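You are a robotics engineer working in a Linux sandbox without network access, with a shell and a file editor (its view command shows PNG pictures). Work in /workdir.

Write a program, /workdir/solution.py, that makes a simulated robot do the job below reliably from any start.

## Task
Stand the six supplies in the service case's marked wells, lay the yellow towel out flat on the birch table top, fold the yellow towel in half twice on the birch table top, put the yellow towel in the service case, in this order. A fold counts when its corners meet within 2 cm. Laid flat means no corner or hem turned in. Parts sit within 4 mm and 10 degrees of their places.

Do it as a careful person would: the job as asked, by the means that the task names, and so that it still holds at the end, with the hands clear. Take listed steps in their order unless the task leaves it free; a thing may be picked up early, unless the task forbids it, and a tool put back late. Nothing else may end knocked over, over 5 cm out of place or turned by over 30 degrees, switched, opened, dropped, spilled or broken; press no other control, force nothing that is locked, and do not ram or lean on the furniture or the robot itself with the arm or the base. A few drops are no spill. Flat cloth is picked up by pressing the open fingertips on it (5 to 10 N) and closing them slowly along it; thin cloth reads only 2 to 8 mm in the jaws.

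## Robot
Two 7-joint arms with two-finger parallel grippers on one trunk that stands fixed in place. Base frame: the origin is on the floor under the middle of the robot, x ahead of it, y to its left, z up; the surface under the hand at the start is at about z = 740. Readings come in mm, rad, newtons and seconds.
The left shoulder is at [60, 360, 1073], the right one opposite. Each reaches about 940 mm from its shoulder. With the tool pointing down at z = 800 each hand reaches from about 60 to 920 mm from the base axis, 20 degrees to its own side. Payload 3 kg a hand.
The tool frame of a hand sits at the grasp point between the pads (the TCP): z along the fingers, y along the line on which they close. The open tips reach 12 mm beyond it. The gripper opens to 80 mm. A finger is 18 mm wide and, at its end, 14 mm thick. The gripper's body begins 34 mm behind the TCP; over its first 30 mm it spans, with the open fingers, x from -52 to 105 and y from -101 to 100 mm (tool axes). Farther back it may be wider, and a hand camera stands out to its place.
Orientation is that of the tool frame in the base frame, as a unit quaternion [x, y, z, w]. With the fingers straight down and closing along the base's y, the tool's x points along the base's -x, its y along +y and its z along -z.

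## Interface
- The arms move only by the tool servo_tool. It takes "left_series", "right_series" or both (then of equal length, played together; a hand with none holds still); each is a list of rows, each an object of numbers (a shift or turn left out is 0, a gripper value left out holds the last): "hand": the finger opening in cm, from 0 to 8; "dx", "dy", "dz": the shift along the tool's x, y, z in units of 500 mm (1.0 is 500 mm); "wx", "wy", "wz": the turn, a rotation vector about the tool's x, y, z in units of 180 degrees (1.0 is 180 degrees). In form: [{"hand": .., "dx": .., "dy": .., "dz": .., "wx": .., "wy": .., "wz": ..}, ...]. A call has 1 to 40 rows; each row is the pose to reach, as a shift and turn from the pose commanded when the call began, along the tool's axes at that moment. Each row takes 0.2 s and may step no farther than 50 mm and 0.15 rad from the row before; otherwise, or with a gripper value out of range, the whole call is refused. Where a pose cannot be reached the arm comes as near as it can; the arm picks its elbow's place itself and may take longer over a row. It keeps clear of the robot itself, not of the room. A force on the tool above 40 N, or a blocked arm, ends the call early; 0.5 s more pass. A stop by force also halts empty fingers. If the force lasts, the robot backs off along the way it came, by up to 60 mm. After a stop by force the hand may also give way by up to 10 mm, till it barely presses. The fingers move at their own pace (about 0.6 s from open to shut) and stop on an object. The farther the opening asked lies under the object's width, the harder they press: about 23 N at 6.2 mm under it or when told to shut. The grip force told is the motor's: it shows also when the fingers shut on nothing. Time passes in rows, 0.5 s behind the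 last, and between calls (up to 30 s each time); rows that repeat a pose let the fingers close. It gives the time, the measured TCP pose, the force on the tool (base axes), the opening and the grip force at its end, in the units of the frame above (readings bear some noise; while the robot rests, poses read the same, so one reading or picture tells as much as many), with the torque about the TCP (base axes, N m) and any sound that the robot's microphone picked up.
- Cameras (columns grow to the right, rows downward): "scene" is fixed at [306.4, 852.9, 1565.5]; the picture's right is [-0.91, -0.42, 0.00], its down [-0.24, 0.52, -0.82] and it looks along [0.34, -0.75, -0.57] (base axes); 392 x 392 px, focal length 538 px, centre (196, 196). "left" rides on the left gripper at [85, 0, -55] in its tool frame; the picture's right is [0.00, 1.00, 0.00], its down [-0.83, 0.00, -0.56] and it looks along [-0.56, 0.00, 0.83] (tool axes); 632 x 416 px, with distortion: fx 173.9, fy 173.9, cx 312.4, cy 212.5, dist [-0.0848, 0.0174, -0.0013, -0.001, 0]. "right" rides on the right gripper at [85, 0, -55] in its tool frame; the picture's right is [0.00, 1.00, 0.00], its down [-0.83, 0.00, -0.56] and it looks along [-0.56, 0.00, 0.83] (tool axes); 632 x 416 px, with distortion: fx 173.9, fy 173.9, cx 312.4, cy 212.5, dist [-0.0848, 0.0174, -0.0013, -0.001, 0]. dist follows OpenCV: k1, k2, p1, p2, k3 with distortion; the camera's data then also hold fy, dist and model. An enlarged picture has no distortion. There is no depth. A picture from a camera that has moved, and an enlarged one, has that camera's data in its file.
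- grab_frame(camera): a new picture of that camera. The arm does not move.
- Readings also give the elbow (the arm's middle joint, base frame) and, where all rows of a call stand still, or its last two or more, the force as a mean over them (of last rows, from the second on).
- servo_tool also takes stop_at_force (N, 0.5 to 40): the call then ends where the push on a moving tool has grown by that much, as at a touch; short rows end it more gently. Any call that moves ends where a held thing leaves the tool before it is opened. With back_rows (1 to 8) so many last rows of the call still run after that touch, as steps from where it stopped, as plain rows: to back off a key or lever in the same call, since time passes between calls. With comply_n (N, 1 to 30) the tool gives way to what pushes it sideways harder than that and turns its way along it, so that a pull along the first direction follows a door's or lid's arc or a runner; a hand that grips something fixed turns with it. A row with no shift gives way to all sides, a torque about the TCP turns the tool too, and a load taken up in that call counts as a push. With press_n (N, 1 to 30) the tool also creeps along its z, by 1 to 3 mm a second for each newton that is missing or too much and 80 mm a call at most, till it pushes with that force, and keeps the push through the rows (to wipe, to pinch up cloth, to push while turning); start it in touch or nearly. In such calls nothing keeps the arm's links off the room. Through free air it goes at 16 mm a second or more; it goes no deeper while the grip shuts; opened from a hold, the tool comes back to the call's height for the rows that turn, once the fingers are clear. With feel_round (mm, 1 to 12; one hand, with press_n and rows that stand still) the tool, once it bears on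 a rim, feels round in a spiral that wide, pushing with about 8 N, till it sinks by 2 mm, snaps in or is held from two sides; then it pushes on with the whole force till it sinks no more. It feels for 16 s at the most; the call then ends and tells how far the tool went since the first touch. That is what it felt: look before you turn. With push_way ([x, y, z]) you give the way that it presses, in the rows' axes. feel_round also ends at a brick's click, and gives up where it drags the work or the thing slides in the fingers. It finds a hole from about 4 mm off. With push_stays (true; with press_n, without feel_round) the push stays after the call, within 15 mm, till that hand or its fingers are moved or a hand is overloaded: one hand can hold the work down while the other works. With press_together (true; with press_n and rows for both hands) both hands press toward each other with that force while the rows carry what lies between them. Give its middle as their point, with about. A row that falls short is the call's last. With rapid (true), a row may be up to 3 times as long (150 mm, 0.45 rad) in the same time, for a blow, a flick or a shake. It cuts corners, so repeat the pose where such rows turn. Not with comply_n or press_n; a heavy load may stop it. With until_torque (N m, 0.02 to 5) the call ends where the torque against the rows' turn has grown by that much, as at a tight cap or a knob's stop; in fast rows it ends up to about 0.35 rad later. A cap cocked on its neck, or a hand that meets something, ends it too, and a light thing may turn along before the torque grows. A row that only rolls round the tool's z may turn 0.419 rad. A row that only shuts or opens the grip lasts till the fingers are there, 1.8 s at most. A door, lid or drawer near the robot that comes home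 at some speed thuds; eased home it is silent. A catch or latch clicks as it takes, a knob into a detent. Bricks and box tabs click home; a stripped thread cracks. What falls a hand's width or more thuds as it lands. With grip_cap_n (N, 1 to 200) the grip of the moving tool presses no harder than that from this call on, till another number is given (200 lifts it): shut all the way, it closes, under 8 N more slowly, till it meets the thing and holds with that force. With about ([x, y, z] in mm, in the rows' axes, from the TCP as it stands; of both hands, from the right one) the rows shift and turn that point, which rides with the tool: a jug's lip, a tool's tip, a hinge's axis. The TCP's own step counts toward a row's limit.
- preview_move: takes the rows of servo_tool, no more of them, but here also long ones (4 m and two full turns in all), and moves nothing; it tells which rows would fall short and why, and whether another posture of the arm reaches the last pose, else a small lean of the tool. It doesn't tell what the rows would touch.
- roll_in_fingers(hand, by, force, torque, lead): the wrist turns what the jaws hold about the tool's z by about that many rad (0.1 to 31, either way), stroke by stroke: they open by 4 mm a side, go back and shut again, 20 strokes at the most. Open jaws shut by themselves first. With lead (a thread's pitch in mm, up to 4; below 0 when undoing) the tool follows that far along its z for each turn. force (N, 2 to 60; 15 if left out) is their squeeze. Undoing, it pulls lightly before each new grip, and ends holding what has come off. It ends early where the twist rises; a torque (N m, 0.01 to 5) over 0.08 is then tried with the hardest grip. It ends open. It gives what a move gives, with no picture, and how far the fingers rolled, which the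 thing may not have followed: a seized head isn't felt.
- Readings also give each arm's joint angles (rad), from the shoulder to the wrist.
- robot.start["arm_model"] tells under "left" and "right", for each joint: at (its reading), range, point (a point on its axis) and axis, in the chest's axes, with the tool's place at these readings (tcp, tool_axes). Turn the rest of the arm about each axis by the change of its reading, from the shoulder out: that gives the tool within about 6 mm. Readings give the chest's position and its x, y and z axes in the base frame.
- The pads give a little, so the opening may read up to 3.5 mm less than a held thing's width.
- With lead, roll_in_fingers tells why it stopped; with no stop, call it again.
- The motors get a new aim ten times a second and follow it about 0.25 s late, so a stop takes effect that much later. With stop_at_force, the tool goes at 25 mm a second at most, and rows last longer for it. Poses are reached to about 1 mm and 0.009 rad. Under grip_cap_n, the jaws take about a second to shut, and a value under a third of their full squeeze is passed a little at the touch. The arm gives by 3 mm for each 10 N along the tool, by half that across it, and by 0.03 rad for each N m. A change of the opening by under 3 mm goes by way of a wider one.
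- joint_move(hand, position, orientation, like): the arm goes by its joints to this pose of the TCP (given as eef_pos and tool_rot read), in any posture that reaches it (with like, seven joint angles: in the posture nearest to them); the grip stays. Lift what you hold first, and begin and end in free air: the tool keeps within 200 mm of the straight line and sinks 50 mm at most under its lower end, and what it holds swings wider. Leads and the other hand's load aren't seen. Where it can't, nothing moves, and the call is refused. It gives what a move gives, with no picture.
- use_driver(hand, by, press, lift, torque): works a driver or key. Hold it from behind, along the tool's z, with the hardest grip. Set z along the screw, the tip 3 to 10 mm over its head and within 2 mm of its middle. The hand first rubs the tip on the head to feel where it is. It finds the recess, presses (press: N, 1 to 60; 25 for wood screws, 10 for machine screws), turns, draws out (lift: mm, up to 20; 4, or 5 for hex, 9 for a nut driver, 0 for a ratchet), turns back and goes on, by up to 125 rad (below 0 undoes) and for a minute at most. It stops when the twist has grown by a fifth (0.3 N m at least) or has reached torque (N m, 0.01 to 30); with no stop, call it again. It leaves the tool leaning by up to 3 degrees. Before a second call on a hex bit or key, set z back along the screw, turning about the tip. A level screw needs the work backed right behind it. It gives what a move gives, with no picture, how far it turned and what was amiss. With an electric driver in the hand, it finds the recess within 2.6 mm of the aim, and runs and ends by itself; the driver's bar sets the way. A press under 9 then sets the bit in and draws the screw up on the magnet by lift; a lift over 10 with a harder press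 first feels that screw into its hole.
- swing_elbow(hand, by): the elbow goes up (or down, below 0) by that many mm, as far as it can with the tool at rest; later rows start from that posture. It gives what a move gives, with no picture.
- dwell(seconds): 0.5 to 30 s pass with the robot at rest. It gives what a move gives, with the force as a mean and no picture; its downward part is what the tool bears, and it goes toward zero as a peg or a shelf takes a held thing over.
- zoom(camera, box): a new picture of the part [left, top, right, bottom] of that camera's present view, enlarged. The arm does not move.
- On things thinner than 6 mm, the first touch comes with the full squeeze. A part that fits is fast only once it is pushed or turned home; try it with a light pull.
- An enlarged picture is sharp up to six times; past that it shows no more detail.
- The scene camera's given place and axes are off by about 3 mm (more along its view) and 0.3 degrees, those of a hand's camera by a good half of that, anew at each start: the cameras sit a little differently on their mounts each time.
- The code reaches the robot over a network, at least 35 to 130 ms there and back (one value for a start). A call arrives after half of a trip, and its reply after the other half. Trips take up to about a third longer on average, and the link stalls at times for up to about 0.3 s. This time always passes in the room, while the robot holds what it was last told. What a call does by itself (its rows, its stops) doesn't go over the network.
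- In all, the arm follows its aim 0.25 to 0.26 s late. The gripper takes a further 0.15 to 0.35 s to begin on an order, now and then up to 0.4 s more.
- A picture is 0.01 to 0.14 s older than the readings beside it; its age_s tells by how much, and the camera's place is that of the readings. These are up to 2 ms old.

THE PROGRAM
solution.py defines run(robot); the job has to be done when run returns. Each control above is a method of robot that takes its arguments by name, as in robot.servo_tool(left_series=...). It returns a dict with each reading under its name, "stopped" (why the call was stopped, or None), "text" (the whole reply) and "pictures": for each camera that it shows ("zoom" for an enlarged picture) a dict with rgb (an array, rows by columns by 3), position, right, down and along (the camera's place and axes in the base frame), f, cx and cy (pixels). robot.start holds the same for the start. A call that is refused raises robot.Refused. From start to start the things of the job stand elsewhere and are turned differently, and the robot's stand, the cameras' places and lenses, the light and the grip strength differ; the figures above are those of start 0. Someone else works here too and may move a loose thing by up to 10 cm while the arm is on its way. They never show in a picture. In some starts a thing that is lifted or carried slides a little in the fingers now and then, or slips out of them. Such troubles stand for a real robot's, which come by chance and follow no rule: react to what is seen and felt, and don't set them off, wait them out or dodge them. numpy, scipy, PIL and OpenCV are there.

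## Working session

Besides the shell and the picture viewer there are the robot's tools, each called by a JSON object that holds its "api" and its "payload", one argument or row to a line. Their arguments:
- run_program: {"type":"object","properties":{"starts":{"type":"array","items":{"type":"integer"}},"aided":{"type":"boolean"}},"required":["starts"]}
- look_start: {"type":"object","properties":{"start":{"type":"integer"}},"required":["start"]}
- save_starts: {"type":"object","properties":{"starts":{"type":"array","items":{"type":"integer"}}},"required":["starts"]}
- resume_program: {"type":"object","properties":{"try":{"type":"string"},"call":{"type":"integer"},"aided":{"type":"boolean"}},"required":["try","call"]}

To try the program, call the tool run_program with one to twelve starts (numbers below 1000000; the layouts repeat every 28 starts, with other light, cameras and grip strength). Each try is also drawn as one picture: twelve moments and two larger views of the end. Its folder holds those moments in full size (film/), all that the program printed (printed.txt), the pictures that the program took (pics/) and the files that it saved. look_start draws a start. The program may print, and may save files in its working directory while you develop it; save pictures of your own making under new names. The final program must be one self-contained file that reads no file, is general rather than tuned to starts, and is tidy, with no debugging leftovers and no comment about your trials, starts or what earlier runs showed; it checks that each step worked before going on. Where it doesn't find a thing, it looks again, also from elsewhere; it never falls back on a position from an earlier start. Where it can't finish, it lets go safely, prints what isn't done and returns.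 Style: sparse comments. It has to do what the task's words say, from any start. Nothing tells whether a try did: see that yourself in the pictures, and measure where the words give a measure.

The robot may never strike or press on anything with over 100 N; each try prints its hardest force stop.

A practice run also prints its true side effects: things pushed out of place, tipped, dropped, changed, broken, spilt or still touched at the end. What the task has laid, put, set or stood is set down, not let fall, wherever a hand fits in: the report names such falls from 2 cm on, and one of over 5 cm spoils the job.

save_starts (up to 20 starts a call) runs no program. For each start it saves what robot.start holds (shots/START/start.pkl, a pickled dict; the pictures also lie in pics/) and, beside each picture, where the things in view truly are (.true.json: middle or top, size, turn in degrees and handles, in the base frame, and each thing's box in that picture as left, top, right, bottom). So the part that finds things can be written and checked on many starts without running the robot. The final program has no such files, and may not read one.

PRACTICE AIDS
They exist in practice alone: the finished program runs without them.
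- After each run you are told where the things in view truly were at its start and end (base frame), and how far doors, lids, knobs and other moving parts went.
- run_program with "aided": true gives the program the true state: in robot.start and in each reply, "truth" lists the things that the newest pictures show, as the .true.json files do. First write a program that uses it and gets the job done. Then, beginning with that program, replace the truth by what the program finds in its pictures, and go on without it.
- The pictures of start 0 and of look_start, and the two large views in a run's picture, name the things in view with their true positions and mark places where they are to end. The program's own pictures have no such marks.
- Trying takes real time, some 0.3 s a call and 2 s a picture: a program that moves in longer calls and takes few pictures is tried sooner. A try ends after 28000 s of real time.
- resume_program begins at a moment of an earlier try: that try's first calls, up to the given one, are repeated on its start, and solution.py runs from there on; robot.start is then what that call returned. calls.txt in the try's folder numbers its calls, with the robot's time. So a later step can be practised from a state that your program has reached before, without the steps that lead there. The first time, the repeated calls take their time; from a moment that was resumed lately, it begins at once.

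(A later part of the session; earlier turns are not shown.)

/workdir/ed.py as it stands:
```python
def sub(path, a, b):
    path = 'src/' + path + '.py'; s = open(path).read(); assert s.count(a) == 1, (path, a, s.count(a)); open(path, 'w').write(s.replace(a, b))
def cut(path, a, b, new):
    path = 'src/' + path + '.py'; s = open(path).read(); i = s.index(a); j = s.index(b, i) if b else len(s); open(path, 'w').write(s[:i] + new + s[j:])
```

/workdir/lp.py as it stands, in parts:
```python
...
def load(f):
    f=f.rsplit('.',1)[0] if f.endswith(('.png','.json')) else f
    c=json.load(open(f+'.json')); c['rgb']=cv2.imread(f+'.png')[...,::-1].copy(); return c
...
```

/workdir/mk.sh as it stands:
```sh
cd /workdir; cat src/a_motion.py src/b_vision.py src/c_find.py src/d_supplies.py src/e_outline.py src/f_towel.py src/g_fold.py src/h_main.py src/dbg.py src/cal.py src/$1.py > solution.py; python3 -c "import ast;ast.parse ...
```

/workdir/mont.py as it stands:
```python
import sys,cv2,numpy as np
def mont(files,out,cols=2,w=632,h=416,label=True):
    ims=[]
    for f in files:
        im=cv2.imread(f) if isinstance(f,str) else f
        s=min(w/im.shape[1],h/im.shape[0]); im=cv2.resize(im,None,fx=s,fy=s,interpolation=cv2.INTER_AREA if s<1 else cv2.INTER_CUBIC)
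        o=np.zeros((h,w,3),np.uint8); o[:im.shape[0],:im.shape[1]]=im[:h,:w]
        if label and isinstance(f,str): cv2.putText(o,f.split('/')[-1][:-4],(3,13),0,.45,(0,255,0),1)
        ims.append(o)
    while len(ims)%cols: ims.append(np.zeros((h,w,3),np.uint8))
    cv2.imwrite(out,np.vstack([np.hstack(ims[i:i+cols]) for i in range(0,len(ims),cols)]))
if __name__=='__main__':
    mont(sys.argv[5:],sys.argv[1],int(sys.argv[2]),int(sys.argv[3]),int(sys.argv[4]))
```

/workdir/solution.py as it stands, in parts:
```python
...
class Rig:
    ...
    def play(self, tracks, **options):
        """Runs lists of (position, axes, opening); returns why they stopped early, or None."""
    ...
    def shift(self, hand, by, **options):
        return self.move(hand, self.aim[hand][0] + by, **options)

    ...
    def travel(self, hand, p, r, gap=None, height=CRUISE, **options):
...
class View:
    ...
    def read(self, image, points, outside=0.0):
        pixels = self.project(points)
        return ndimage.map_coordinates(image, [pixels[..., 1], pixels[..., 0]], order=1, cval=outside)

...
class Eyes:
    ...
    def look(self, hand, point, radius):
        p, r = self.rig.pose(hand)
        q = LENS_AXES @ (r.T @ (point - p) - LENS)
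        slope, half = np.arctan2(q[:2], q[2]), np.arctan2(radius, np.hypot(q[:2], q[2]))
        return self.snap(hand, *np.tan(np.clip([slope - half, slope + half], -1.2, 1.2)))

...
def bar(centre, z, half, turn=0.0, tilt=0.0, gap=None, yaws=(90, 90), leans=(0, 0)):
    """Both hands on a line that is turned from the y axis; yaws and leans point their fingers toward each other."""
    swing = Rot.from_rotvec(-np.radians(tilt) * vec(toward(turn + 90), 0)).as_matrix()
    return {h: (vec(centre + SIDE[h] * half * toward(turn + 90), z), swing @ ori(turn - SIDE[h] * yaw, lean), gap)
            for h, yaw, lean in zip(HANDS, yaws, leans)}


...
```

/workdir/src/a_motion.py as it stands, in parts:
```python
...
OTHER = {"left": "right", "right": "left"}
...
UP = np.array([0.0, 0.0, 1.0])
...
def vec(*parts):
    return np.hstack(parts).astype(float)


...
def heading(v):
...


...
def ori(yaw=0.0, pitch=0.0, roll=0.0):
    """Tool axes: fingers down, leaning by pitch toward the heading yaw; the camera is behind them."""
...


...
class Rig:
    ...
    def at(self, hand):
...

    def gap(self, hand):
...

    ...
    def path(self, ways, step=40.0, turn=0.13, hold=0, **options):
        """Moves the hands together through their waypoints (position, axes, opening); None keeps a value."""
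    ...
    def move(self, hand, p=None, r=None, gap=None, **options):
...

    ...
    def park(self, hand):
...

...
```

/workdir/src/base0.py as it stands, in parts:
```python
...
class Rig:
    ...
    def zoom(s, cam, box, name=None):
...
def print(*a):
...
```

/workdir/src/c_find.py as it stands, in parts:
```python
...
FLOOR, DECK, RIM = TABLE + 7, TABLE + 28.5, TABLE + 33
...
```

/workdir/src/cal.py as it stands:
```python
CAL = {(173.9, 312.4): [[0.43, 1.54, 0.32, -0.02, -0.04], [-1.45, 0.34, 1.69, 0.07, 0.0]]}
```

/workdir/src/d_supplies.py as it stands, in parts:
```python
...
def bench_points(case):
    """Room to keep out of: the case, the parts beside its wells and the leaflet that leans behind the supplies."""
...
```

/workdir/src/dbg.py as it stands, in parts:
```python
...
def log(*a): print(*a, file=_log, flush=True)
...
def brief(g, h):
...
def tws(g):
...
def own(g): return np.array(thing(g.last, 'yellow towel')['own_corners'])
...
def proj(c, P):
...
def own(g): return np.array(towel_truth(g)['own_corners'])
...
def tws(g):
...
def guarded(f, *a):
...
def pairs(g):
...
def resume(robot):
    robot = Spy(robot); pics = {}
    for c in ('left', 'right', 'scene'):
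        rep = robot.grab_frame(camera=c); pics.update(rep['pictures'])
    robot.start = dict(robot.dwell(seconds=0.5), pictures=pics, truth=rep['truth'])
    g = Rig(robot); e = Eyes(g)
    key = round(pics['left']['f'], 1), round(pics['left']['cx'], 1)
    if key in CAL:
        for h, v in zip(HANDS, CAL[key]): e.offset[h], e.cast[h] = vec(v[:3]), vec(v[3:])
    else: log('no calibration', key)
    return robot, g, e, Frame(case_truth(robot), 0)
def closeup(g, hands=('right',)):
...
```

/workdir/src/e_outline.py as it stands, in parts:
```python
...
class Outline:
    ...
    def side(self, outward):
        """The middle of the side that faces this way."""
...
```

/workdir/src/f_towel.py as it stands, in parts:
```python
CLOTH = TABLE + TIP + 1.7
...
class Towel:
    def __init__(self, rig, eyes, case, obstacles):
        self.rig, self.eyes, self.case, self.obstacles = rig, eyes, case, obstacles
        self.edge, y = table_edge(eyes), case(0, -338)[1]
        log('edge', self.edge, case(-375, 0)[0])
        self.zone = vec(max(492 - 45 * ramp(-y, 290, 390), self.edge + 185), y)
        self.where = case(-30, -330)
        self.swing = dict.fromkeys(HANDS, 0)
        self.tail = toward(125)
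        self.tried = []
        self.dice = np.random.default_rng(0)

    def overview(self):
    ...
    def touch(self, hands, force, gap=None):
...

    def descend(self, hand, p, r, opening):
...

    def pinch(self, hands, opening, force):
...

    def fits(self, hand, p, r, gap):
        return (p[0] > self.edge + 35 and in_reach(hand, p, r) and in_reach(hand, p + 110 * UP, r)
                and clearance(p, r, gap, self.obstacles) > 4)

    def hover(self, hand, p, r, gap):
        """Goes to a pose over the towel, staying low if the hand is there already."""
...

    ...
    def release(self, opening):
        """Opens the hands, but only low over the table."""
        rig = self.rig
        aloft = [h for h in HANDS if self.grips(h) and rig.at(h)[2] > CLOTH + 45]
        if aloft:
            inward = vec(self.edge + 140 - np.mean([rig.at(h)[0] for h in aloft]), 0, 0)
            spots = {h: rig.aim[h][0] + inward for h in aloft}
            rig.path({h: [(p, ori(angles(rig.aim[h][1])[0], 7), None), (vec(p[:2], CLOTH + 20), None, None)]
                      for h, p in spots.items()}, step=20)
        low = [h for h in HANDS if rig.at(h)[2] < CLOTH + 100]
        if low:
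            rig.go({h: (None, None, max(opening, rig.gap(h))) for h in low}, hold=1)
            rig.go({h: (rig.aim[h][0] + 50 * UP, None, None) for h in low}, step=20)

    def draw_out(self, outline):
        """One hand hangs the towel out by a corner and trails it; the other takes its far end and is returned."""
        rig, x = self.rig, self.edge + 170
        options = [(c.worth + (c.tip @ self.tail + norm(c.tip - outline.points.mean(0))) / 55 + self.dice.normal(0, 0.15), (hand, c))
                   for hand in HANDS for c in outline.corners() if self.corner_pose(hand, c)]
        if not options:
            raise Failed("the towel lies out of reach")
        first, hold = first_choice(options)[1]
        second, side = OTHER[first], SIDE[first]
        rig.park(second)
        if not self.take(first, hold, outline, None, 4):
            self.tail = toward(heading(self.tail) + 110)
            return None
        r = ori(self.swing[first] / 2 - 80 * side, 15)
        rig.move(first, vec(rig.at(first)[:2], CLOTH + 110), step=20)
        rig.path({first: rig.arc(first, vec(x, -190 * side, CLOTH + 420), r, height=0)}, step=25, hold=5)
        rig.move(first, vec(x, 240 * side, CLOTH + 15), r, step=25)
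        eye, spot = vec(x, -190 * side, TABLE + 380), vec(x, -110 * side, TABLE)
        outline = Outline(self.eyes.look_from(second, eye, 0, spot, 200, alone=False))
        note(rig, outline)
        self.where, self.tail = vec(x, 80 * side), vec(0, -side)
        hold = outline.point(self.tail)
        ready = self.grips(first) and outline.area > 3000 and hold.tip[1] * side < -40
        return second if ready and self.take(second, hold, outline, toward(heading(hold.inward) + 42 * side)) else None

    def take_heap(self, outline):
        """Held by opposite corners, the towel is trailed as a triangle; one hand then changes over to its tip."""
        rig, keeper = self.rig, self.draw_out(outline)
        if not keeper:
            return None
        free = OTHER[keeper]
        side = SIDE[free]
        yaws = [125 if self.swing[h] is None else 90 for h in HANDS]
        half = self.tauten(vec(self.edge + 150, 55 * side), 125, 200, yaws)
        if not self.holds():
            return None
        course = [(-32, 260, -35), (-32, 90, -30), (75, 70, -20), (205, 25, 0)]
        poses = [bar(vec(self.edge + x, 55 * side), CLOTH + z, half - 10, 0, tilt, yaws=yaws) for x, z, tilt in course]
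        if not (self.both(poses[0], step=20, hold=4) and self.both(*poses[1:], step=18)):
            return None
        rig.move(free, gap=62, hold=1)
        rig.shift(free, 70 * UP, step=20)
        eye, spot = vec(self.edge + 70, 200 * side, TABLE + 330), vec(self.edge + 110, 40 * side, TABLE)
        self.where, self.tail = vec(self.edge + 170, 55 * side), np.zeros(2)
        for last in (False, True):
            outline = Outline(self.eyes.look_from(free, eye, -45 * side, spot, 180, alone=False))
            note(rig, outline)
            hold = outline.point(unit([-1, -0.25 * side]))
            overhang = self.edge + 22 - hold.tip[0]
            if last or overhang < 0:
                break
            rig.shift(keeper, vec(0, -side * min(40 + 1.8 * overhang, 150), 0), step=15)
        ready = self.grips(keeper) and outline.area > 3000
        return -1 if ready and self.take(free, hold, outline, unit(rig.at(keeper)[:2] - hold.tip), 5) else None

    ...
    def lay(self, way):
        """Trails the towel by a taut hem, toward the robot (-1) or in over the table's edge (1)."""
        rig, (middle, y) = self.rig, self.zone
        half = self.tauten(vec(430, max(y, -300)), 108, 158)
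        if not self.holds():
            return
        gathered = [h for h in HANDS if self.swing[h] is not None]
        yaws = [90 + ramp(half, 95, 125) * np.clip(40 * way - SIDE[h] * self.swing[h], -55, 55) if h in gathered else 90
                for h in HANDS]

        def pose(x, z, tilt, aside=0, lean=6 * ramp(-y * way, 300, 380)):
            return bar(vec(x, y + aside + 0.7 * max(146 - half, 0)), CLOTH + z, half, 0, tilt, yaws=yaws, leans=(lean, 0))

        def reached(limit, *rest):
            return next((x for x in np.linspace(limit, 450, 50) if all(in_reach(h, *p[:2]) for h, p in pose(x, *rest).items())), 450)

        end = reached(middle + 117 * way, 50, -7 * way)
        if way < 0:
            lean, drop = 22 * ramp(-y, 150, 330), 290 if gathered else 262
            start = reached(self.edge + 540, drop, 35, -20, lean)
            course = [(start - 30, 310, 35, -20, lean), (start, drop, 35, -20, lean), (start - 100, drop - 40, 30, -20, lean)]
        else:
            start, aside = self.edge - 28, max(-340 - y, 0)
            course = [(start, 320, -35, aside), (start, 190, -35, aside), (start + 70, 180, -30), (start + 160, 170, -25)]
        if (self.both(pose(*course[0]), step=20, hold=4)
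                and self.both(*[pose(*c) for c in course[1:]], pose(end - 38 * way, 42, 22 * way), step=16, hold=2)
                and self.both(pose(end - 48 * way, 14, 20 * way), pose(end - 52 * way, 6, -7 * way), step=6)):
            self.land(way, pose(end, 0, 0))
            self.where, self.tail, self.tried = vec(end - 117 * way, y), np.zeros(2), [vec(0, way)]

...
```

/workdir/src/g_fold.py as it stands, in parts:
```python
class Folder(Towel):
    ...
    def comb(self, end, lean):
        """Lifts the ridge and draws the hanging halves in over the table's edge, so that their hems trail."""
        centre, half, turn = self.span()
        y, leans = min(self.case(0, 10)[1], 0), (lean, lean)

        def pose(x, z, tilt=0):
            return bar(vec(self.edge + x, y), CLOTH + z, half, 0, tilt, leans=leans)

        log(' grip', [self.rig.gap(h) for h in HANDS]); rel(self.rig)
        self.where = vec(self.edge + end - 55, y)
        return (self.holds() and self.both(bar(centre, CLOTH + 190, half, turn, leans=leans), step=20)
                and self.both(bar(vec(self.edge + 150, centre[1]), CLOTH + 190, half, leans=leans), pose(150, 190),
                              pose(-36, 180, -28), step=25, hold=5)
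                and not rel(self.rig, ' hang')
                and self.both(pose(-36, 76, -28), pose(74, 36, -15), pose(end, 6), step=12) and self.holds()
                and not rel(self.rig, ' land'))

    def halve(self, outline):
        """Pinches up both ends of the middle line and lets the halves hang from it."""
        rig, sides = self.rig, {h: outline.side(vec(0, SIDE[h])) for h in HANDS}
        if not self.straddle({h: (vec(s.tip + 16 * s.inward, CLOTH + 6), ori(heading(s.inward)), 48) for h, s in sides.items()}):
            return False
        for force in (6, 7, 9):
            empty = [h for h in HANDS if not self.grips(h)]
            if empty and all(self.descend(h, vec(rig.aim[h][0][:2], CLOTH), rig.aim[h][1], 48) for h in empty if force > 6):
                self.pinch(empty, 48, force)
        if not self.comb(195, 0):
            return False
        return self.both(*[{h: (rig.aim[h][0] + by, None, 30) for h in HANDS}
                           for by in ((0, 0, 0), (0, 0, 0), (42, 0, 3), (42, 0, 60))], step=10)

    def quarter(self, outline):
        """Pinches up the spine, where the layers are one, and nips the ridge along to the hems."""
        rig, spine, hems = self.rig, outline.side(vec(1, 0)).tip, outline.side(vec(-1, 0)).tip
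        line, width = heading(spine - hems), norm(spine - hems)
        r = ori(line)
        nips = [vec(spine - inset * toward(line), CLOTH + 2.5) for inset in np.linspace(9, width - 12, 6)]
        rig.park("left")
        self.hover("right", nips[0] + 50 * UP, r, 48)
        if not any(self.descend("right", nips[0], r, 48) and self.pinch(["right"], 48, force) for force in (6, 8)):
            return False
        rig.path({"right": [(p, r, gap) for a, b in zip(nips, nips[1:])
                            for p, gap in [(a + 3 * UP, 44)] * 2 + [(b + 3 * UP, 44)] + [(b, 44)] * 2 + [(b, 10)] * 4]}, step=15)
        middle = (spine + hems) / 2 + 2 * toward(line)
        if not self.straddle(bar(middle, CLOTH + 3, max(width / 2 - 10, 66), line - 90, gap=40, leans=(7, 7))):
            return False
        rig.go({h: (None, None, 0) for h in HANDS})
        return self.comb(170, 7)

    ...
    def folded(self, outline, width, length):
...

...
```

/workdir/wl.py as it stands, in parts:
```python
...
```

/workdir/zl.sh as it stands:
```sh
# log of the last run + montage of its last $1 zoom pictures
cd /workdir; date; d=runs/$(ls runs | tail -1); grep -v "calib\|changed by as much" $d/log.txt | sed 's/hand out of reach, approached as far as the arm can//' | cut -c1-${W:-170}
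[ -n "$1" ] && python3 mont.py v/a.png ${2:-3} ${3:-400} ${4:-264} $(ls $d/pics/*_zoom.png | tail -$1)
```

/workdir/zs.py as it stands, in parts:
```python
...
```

View /workdir/v/a.png

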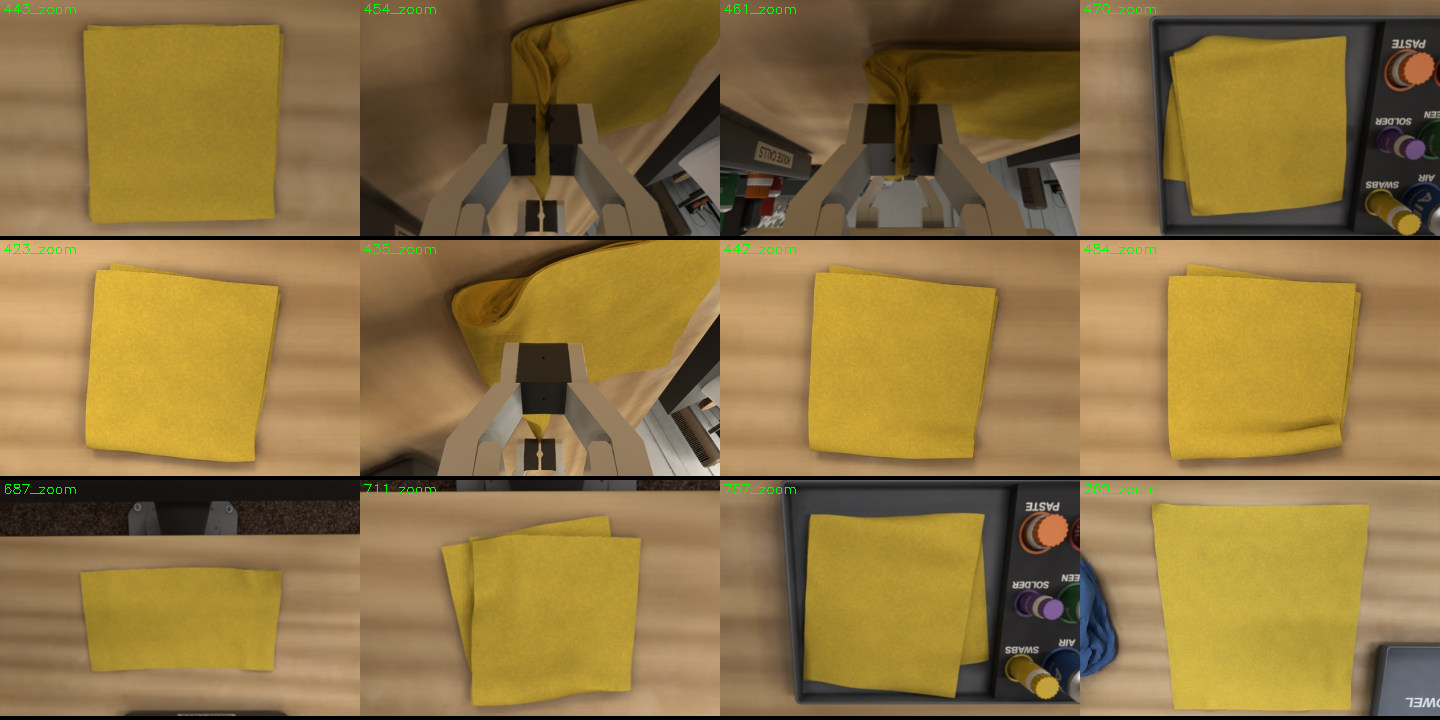

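```bash
cd /workdir
cp -r src src_083; cat > p_.py <<'EOF'
from ed import *
for a, b in [('self.edge + 185', 'self.edge + 195'), ('self.edge + 35 ', 'self.edge + 45 '), ('self.edge + 150, 55', 'self.edge + 160, 55'), ('self.edge + 140 -', 'self.edge + 150 -'),
             ('self.rig, self.edge + 170', 'self.rig, self.edge + 180'), ('[(-32, 260, -35), (-32, 90, -30), (75, 70, -20), (205, 25, 0)]', '[(-22, 260, -35), (-22, 90, -30), (85, 70, -20), (215, 25, 0)]'),
             ('self.edge + 70, 200', 'self.edge + 80, 200'), ('self.edge + 110, 40', 'self.edge + 120, 40'), ('self.edge + 170, 55', 'self.edge + 180, 55'), ('self.edge + 22 -', 'self.edge + 32 -'),
             ('self.edge + 540', 'self.edge + 550'), ('self.edge - 28', 'self.edge - 18')]:
    sub('f_towel', a, b)
for a, b in [('self.edge + 150, centre', 'self.edge + 160, centre'), ('pose(150, 190)', 'pose(160, 190)'), ('pose(-36, 180', 'pose(-26, 180'), ('pose(-36, 76', 'pose(-26, 76'), ('pose(74, 36', 'pose(84, 36'),
             ('comb(195, 0)', 'comb(205, 0)'), ('comb(170, 7)', 'comb(180, 7)')]:
    sub('g_fold', a, b)
EOF
python3 p_.py; cat cal.py; python3 cal.py 2>&1 | tail -3; cat > src/e21.py <<'EOF'
def folder(robot):
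    robot, g, e, case = resume(robot)
    global table_edge
    table_edge = lambda eyes: case(-385, 0)[0]
    T = Folder(g, e, case, bench_points(case)); T.where = own(g)[:, :2].mean(0)
    return g, e, case, T
def scene(g, p, half=40):
    u, v = proj(g.robot.start['pictures']['scene'], p)[0]
    g.robot.zoom(camera='scene', box=[int(a) for a in (u - half, v - half, u + half, v + half)])
def run(robot):
    g, e, case, T = folder(robot)
    def go():
        T.where = vec(400, 0); o = T.overview()
        spine = o.side(vec(1, 0)); hand = 'left' if case(0, -46)[1] > 0 else 'right'
        p, r = vec(spine.tip + 10 * spine.inward, CLOTH + 7), ori(heading(-spine.inward))
        g.park(OTHER[hand]); T.hover(hand, p + 50 * UP, r, 56)
        T.descend(hand, p, r, 56); T.pinch([hand], 56, 7); closeup(g, [hand]); log(tws(g), pairs(g))
        g.move(hand, p + [-20, 0, 70], step=12); closeup(g, [hand]); log(tws(g), pairs(g))
        g.move(hand, p + [-50, 0, 190], step=15, hold=3); scene(g, g.at(hand) - 60 * UP, 55); log(g.at(hand), g.gap(hand), tws(g), pairs(g))
        pose = lambda x, z, tilt: (vec(case(x, -47), FLOOR + z), ori(case.yaw, tilt), None)
        g.path({hand: [pose(-125, 200, -20)]}, step=20, hold=4); scene(g, g.at(hand) - 60 * UP, 55); log(g.at(hand), g.gap(hand), tws(g), pairs(g))
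        g.path({hand: [pose(-110, 170, -20), pose(-70, 135, -22), pose(0, 80, -18), pose(55, 42, -8), pose(72, 22, 0)]}, step=12); closeup(g, [hand]); log(g.at(hand), g.gap(hand), tws(g), pairs(g))
        T.touch([hand], 3); T.touch([hand], 3, 56); T.release(56)
        T.where = case(0, -43); T.folded(T.overview(), 156, 156)
    guarded(go)
EOF
sh mk.sh e21
```

```text
import glob,re,pickle
T={}
for f in sorted(glob.glob('runs/*/log.txt')):
    L=[l for l in open(f) if l.startswith('calib')]
    n=f.split('start')[1].split('/')[0]
    if len(L)>=2 and int(f[5:8])>40 and glob.glob(f'shots/{n}/start.pkl'): T[n]=[[float(x) for x in re.findall(r'-?\d+\.\d*',l)] for l in L[:2]]
out={}
for n,v in T.items():
    p=pickle.load(open(f'shots/{n}/start.pkl','rb'))['pictures']['left']; out[round(float(p['f']),1),round(float(p['cx']),1)]=v
print('CAL =',out)
CAL = {(173.9, 312.4): [[0.53, 0.19, -0.24, 0.01, 0.0], [-0.37, 1.79, -0.52, 0.01, -0.01]]}
```

```bash
cd /workdir && cat > cal.py <<'EOF'
import glob,re,pickle
out={}
for f in sorted(glob.glob('runs/*/log.txt')):
    L=[l for l in open(f) if l.startswith('calib')]
    n=f.split('start')[1].split('/')[0]
    if len(L)>=2 and int(f[5:8])>40 and glob.glob(f'shots/{n}/start.pkl'):
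        p=pickle.load(open(f'shots/{n}/start.pkl','rb'))['pictures']['scene']
        out[tuple(round(float(a)) for a in p['position'])]=[[float(x) for x in re.findall(r'-?\d+\.\d*',l)] for l in L[:2]]
open('src/cal.py','w').write(f'CAL = {out}\n'); print(len(out))
EOF
python3 cal.py; python3 - <<'EOF'
from ed import *
sub('dbg',"key = round(pics['left']['f'], 1), round(pics['left']['cx'], 1)","key = tuple(round(float(a)) for a in pics['scene']['position'])")
EOF
sh mk.sh e21
```

```text
13
```

{"api": "resume_program", "payload": {
  "try": "083_start12",
  "call": 391,
  "aided": true
}}

```text
start 12: the program ran to its end; ended at 846 s after 20 calls; force stops 0; side effects: call towel is still touched; picture: runs/084_start12/film.png
truly, at the start (base frame, mm): air duster can middle [767.0, 188.0, 789.0], turned -103.0 degrees; screen cleaner bottle middle [771.0, 78.0, 781.0], turned 110.0 degrees; foam swab tube middle [794.0, 286.0, 782.0], turned -29.0 degrees; thermal paste jar middle [788.0, -18.0, 763.0], turned -153.0 degrees; fan oil bottle middle [825.0, 36.0, 773.0], turned 171.0 degrees; solder coil tube middle [828.0, 226.0, 776.0], turned -165.0 degrees; yellow towel middle [595.0, -134.0, 759.0], its own corners [[710.0, -110.0, 741.0], [666.0, -166.0, 741.0], [568.0, -229.0, 741.0], [523.0, -8.0, 741.0]], 32% lying open; birch table top top [661.0, 65.0, 740.0], turned 90.0 degrees; service case top [621.0, 97.0, 747.0], turned 90.0 degrees; amplifier knob middle [571.0, 355.0, 749.0], turned -65.0 degrees; service case middle [621.0, 140.0, 756.0], turned -90.0 degrees; amplifier knob middle [571.0, 415.0, 749.0], turned -130.0 degrees; amplifier knob middle [627.0, 355.0, 749.0], turned -110.0 degrees; amplifier knob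 middle [627.0, 415.0, 749.0], turned -30.0 degrees; fuse cap middle [683.0, 355.0, 753.0], turned -90.0 degrees; amplifier knob middle [683.0, 415.0, 749.0], turned -80.0 degrees
truly, at the end (base frame, mm): air duster can middle [685.0, 259.0, 796.0], turned -103.0 degrees; screen cleaner bottle middle [622.0, 260.0, 788.0], turned 120.0 degrees; foam swab tube middle [684.0, 216.0, 789.0], turned -59.0 degrees; thermal paste jar middle [562.0, 218.0, 770.0], turned -93.0 degrees; fan oil bottle middle [563.0, 261.0, 780.0], turned 171.0 degrees; solder coil tube middle [624.0, 215.0, 783.0], turned -65.0 degrees; yellow towel middle [383.0, -3.0, 833.0], its own corners [[346.0, -69.0, 836.0], [385.0, -47.0, 775.0], [348.0, -28.0, 741.0], [344.0, -46.0, 741.0]], 12% lying open; birch table top top [661.0, 65.0, 740.0], turned 90.0 degrees; service case top [621.0, 97.0, 747.0], turned 90.0 degrees; blue t-shirt middle [506.0, -554.0, 781.0], its own corners (two of the hem, then the upper outer ends) [[370.0, -510.0, 742.0], [506.0, -536.0, 741.0], [420.0, -630.0, 743.0], [436.0, -475.0, 741.0]], the middle of its top edge [645.0, -562.0, 749.0], 13% lying open; service case middle [621.0, 140.0, 756.0], turned -90.0 degrees; amplifier knob middle [571.0, 355.0, 749.0], turned -65.0 degrees
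```

```bash
cd /workdir && W=200 sh zl.sh 8 4 360 240
```

```text
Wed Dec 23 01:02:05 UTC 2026
edge 236.0 246.0
view[7] t=817.3 area=0.267 own=[[301,-74,753],[305,-71,743],[299,-69,745],[295,-72,747]] open=0.27 top=753.0 
 pinch left 7 [ 2.  0. -0.] [444.   3. 757.] 2.4
own=[[308,-69,752],[304,-60,743],[299,-58,745],[296,-61,747]] open=0.24 top=771.0  pairs=[13,5,6,15,16,9]
own=[[319,-66,745],[305,-58,743],[299,-55,744],[297,-58,746]] open=0.2 top=830.0  pairs=[16,4,7,23,23,9]
   REFUSED zoom 497 is not a number from 0 to 392
camera='scene', box=[int(a) for a in (u - half, v - half, u + half, v + half)])
    ~~~~~~~~~~~~^^^^^^^^^^^^^^^^^^^^^^^^^^^^^^^^^^^^^^^^^^^^^^^^^^^^^^^^^^^^^^^^^^^^^^^^^^^^^^^^
  File "solution.py", line 1452, in call
    try: rep = f(**kw)
               ~^^^^^^
           ~~~~~~~~~~~~^^
Refused: 497 is not a number from 0 to 392
```

View /workdir/v/a.png

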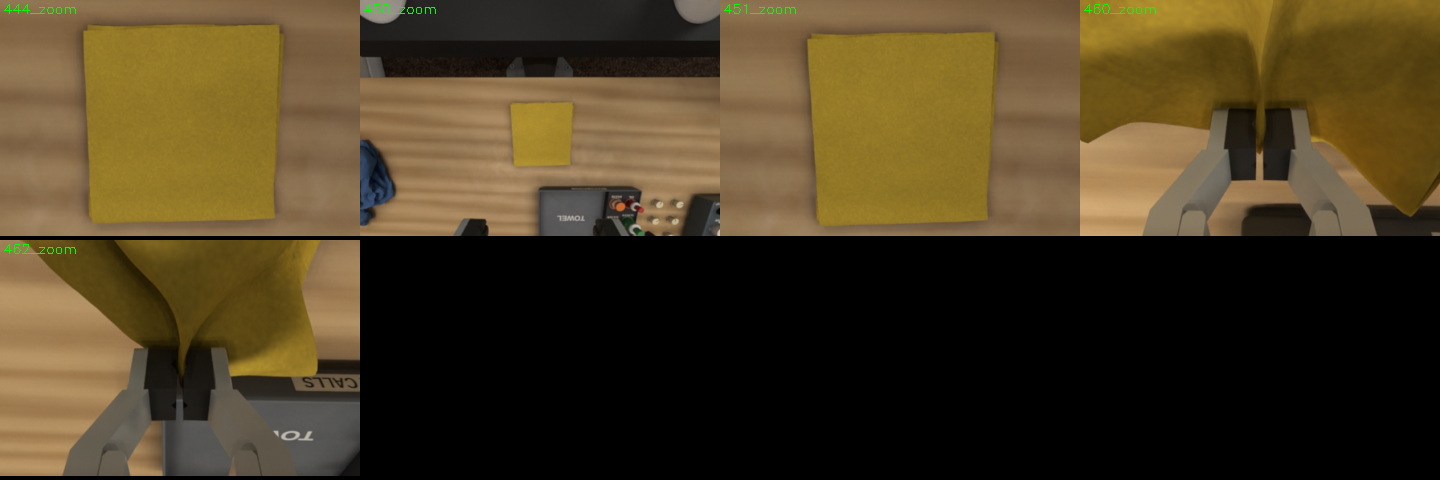

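```bash
cd /workdir; python3 - <<'EOF'
s=open('src/e21.py').read()
i=s.index('def scene')
open('src/dbg.py','a').write(s[:i]+'''def state(g, tag, h): log(tag, g.at(h).round(), g.gap(h), str(own(g).astype(int).tolist()).replace(' ', ''), pairs(g))
''')
open('src/e21.py','w').write('''def run(robot):
    g, e, case, T = folder(robot)
    def go():
        T.where = vec(400, 0); o = T.overview()
        spine = o.side(vec(1, 0)); hand = 'right'; D = 60
        r = ori(heading(-spine.inward) + 90, 0, 1.5)
        sweep = [(vec(spine.tip + (D - gap / 2) * spine.inward, CLOTH + 7), r, gap) for gap in range(72, -1, -4)]
        g.park(OTHER[hand]); T.hover(hand, sweep[0][0] + 50 * UP, r, 72)
        g.travel('left', vec(420, 330, 900), ori(-90, 35), 80)
        see = lambda: e.look('left', g.at(hand) + [-50, 0, -30], 110)
        T.descend(hand, *sweep[0]); T.touch([hand], 7); log(brief(g, hand), g.last[hand + '_moment'])
        sunk = (g.aim[hand][0] - sweep[0][0])[2]
        g.play({hand: [(p + sunk * UP, r, gap) for p, r, gap in sweep + sweep[-1:] * 3]}); closeup(g, [hand]); state(g, 'shut', hand)
        g.shift(hand, vec(-20, 0, 70), step=12); see(); state(g, 'lift', hand)
        g.shift(hand, vec(-30, 0, 100), step=15, hold=3); see(); state(g, 'hang', hand)
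        pose = lambda x, z, tilt: (vec(case(x, -45), FLOOR + z), ori(case.yaw + 90, 0, -tilt), None)
        g.path({hand: [pose(-125, 170, -20)]}, step=20, hold=4); see(); state(g, 'front', hand)
        g.path({hand: [pose(-110, 120, -20), pose(-70, 100, -22), pose(-20, 65, -10), pose(20, 35, 0), pose(30, 20, 0)]}, step=12); closeup(g, [hand]); state(g, 'in', hand)
        T.touch([hand], 5); p, r = g.aim[hand]
        g.play({hand: [(p + [gap / 2, 0, 0], r, gap) for gap in list(range(8, 73, 6)) + [72] * 3]}); T.release(56)
        T.where = case(0, -43); T.folded(T.overview(), 156, 156)
    guarded(go)
''')
EOF
sh mk.sh e21; python3 -c "
from solution import *
print(ori(90,0,10).round(2)); print(bar(vec(0,0),0,0,0,-10)['right'][1].round(2))"
```

```text
[[-0.   -0.98 -0.17]
 [-1.    0.    0.  ]
 [ 0.    0.17 -0.98]]
[[-0.   -0.98 -0.17]
 [-1.    0.    0.  ]
 [ 0.    0.17 -0.98]]
```

{"api": "resume_program", "payload": {
  "try": "083_start12",
  "call": 391,
  "aided": true
}}

```text
start 12: the program ran to its end; ended at 866 s after 31 calls; force stops 0; side effects: none; picture: runs/085_start12/film.png
truly, at the start (base frame, mm): air duster can middle [767.0, 188.0, 789.0], turned -103.0 degrees; screen cleaner bottle middle [771.0, 78.0, 781.0], turned 110.0 degrees; foam swab tube middle [794.0, 286.0, 782.0], turned -29.0 degrees; thermal paste jar middle [788.0, -18.0, 763.0], turned -153.0 degrees; fan oil bottle middle [825.0, 36.0, 773.0], turned 171.0 degrees; solder coil tube middle [828.0, 226.0, 776.0], turned -165.0 degrees; yellow towel middle [595.0, -134.0, 759.0], its own corners [[710.0, -110.0, 741.0], [666.0, -166.0, 741.0], [568.0, -229.0, 741.0], [523.0, -8.0, 741.0]], 32% lying open; birch table top top [661.0, 65.0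, 740.0], turned 90.0 degrees; service case top [621.0, 97.0, 747.0], turned 90.0 degrees; amplifier knob middle [571.0, 355.0, 749.0], turned -65.0 degrees; service case middle [621.0, 140.0, 756.0], turned -90.0 degrees; amplifier knob middle [571.0, 415.0, 749.0], turned -130.0 degrees; amplifier knob middle [627.0, 355.0, 749.0], turned -110.0 degrees; amplifier knob middle [627.0, 415.0, 749.0], turned -30.0 degrees; fuse cap middle [683.0, 355.0, 753.0], turned -90.0 degrees; amplifier knob middle [683.0, 415.0, 749.0], turned -80.0 degrees
truly, at the end (base frame, mm): air duster can middle [689.0, 258.0, 796.0], turned -96.0 degrees; screen cleaner bottle middle [627.0, 253.0, 788.0], turned 126.0 degrees; foam swab tube middle [693.0, 216.0, 789.0], turned -53.0 degrees; thermal paste jar middle [571.0, 206.0, 770.0], turned -87.0 degrees; fan oil bottle middle [567.0, 247.0, 780.0], turned 177.0 degrees; solder coil tube middle [632.0, 209.0, 783.0], turned -59.0 degrees; yellow towel middle [628.0, 88.0, 752.0], its own corners [[583.0, -7.0, 758.0], [562.0, 8.0, 752.0], [566.0, 4.0, 753.0], [564.0, 2.0, 755.0]], 27% lying open; birch table top top [661.0, 65.0, 740.0], turned 90.0 degrees; service case top [643.0, 90.0, 747.0], turned 96.0 degrees; service case middle [638.0, 134.0, 756.0], turned -84.0 degrees; tube amplifier chassis middle [641.0, 615.0, 799.0], turned -90.0 degrees; amplifier knob middle [571.0, 415.0, 749.0], turned -130.0 degrees; amplifier knob middle [571.0, 355.0, 749.0], turned -65.0 degrees; amplifier knob middle [627.0, 415.0, 749.0], turned -30.0 degrees; amplifier knob middle [627.0, 355.0, 749.0], turned -110.0 degrees; amplifier knob middle [683.0, 415.0, 749.0], turned -80.0 degrees
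```

```bash
cd /workdir && W=200 sh zl.sh 7 4 360 240
```

```text
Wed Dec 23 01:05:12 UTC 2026
edge 236.0 246.0
view[7] t=817.3 area=0.266 own=[[301,-74,753],[305,-71,743],[299,-69,745],[295,-72,747]] open=0.27 top=753.0 
t=830.7 p=[431.5, 3.9, 754.5] F=[ 0.09 -0.16  1.16] gap=71.3 gf=0.3  [-0.01, 0.18, 0.03]
shut [396.   4. 756.] 6.9 [[306,-81,752],[304,-78,743],[298,-77,745],[295,-80,747]] pairs=[10,5,6,12,11,10]
lift [374.   3. 824.] 6.7 [[319,-83,748],[315,-80,742],[310,-79,742],[307,-83,744]] pairs=[8,5,5,13,12,9]
hang [344.   4. 923.] 6.7 [[325,-79,821],[349,-61,798],[345,-69,799],[344,-71,800]] pairs=[38,2,9,29,31,11]
front [495.  95. 917.] 6.6 [[475,15,815],[491,34,792],[490,25,794],[489,24,794]] pairs=[34,1,9,27,28,10]
in [651.  95. 767.] 6.6 [[563,6,758],[543,20,752],[547,15,753],[544,14,755]] pairs=[25,4,6,21,19,7]
view[31] t=865.9 area=0.272 own=[[583,-7,758],[562,8,752],[566,4,753],[564,2,755]] open=0.27 top=768.0 
 folded? [164.  177.5] 0.916 pairs=[26,3,6,21,21,7]
```

View /workdir/v/a.png

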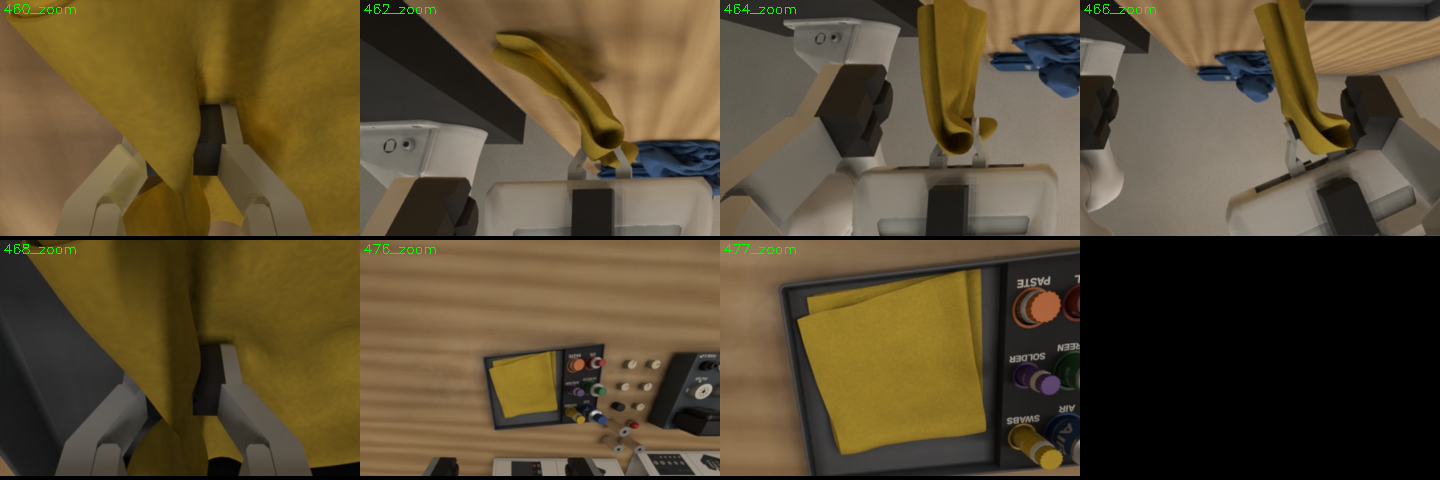

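```bash
cd /workdir; cat > src/e21.py <<'EOF'
def run(robot):
    g, e, case, T = folder(robot)
    def go():
        T.where = vec(400, 0); o = T.overview(); hand = 'right'
        spine = o.side(vec(1, 0))
        p, r = vec(o.middle, CLOTH + 7), ori(heading(-spine.inward))
        T.hover(hand, p + 50 * UP, r, 80); T.descend(hand, p, r, 80); T.touch([hand], 4); log(brief(g, hand))
        g.move(hand, vec(case(-215, -43), g.aim[hand][0][2]), ori(case.yaw), step=8, press_n=4); g.shift(hand, 40 * UP, step=15)
        T.where = case(-215, -43); o = T.overview(); T.folded(o, 156, 156)
        spine = o.side(vec(1, 0)); D = 52
        r = ori(heading(-spine.inward) + 90, 0, 1.5)
        sweep = [(vec(spine.tip + (D - gap / 2) * spine.inward, CLOTH + 7), r, gap) for gap in range(64, -1, -4)]
        T.hover(hand, sweep[0][0] + 50 * UP, r, 64)
        T.descend(hand, *sweep[0]); T.touch([hand], 7); log(brief(g, hand), g.last[hand + '_moment'])
        sunk = (g.aim[hand][0] - sweep[0][0])[2]
        g.play({hand: [(p + sunk * UP, r, gap) for p, r, gap in sweep + sweep[-1:] * 3]}); closeup(g, [hand]); state(g, 'shut', hand)
        pose = lambda x, z, tilt: (vec(case(x, -43), FLOOR + z), ori(case.yaw + 90, 0, -tilt), None)
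        g.path({hand: [pose(-150, 55, 0), pose(-75, 55, 0)]}, step=8); state(g, 'wall', hand); g.robot.zoom(camera=hand, box=[112, 100, 512, 400])
        g.path({hand: [pose(-20, 45, 0), pose(28, 22, 0)]}, step=8); state(g, 'in', hand); g.robot.zoom(camera=hand, box=[112, 100, 512, 400])
        p, r = g.aim[hand]
        g.play({hand: [(p + [gap / 2, 0, 0], r, gap) for gap in list(range(8, 53, 4)) + [52] * 3]}); log(brief(g, hand)); T.release(52)
        T.where = case(0, -43); T.folded(T.overview(), 156, 156)
    guarded(go)
EOF
sh mk.sh e21
```

```text
(no output)
```

{"api": "resume_program", "payload": {
  "try": "083_start12",
  "call": 391,
  "aided": true
}}

```text
start 12: the program ran to its end; ended at 869 s after 34 calls; force stops 0; side effects: none; picture: runs/086_start12/film.png
truly, at the start (base frame, mm): air duster can middle [767.0, 188.0, 789.0], turned -103.0 degrees; screen cleaner bottle middle [771.0, 78.0, 781.0], turned 110.0 degrees; foam swab tube middle [794.0, 286.0, 782.0], turned -29.0 degrees; thermal paste jar middle [788.0, -18.0, 763.0], turned -153.0 degrees; fan oil bottle middle [825.0, 36.0, 773.0], turned 171.0 degrees; solder coil tube middle [828.0, 226.0, 776.0], turned -165.0 degrees; yellow towel middle [595.0, -134.0, 759.0], its own corners [[710.0, -110.0, 741.0], [666.0, -166.0, 741.0], [568.0, -229.0, 741.0], [523.0, -8.0, 741.0]], 32% lying open; birch table top top [661.0, 65.0, 740.0], turned 90.0 degrees; service case top [621.0, 97.0, 747.0], turned 90.0 degrees; amplifier knob middle [571.0, 355.0, 749.0], turned -65.0 degrees; service case middle [621.0, 140.0, 756.0], turned -90.0 degrees; amplifier knob middle [571.0, 415.0, 749.0], turned -130.0 degrees; amplifier knob middle [627.0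, 355.0, 749.0], turned -110.0 degrees; amplifier knob middle [627.0, 415.0, 749.0], turned -30.0 degrees; fuse cap middle [683.0, 355.0, 753.0], turned -90.0 degrees; amplifier knob middle [683.0, 415.0, 749.0], turned -80.0 degrees
truly, at the end (base frame, mm): air duster can middle [685.0, 259.0, 796.0], turned -103.0 degrees; screen cleaner bottle middle [622.0, 260.0, 788.0], turned 120.0 degrees; foam swab tube middle [684.0, 216.0, 789.0], turned -59.0 degrees; thermal paste jar middle [562.0, 218.0, 770.0], turned -93.0 degrees; fan oil bottle middle [563.0, 261.0, 780.0], turned 171.0 degrees; solder coil tube middle [624.0, 215.0, 783.0], turned -65.0 degrees; yellow towel middle [603.0, 97.0, 752.0], its own corners [[543.0, 20.0, 760.0], [528.0, 18.0, 758.0], [533.0, 17.0, 756.0], [533.0, 23.0, 756.0]], 26% lying open; birch table top top [661.0, 65.0, 740.0], turned 90.0 degrees; service case top [621.0, 97.0, 747.0], turned 90.0 degrees; service case middle [621.0, 140.0, 756.0], turned -90.0 degrees; tube amplifier chassis middle [641.0, 615.0, 799.0], turned -90.0 degrees; amplifier knob middle [571.0, 415.0, 749.0], turned -130.0 degrees; amplifier knob middle [571.0, 355.0, 749.0], turned -65.0 degrees; amplifier knob middle [627.0, 415.0, 749.0], turned -30.0 degrees; amplifier knob middle [627.0, 355.0, 749.0], turned -110.0 degrees; amplifier knob middle [683.0, 415.0, 749.0], turned -80.0 degrees
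```

```bash
cd /workdir && W=200 sh zl.sh 6 3 400 264
```

```text
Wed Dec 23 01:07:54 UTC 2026
edge 236.0 246.0
view[7] t=817.3 area=0.267 own=[[301,-74,753],[305,-71,743],[299,-69,745],[295,-72,747]] open=0.27 top=753.0 
t=823.9 p=[374.4, 5.3, 760.4] F=[0.2  0.16 0.17] gap=79.5 gf=0.0 
view[16] t=830.9 area=0.267 own=[[328,8,754],[331,11,743],[325,12,745],[322,10,747]] open=0.27 top=754.0 
 folded? [164.5 164.9] 0.965 pairs=[12,4,6,9,10,10]
t=839.5 p=[462.9, 81.2, 754.5] F=[ 0.21 -0.26  1.28] gap=63.6 gf=0.3  [-0.01, 0.16, 0.01]
shut [432.  83. 756.] 3.9 [[326,5,751],[328,9,743],[323,10,745],[320,8,747]] pairs=[9,4,5,8,8,9]
wall [545.  96. 800.] 3.5 [[442,25,751],[433,21,746],[432,23,747],[434,25,748]] pairs=[11,3,2,9,11,5]
in [649.  97. 768.] 3.5 [[541,20,761],[529,18,761],[532,17,759],[531,23,760]] pairs=[12,6,4,10,10,5]
t=855.9 p=[674.8, 97.3, 767.5] F=[0.03 0.21 0.05] gap=51.7 gf=0.0 
view[34] t=868.6 area=0.266 own=[[543,20,760],[528,18,758],[533,17,756],[533,23,756]] open=0.26 top=770.0 
 folded? [166.2 166.9] 0.938 pairs=[15,6,5,11,11,7]
```

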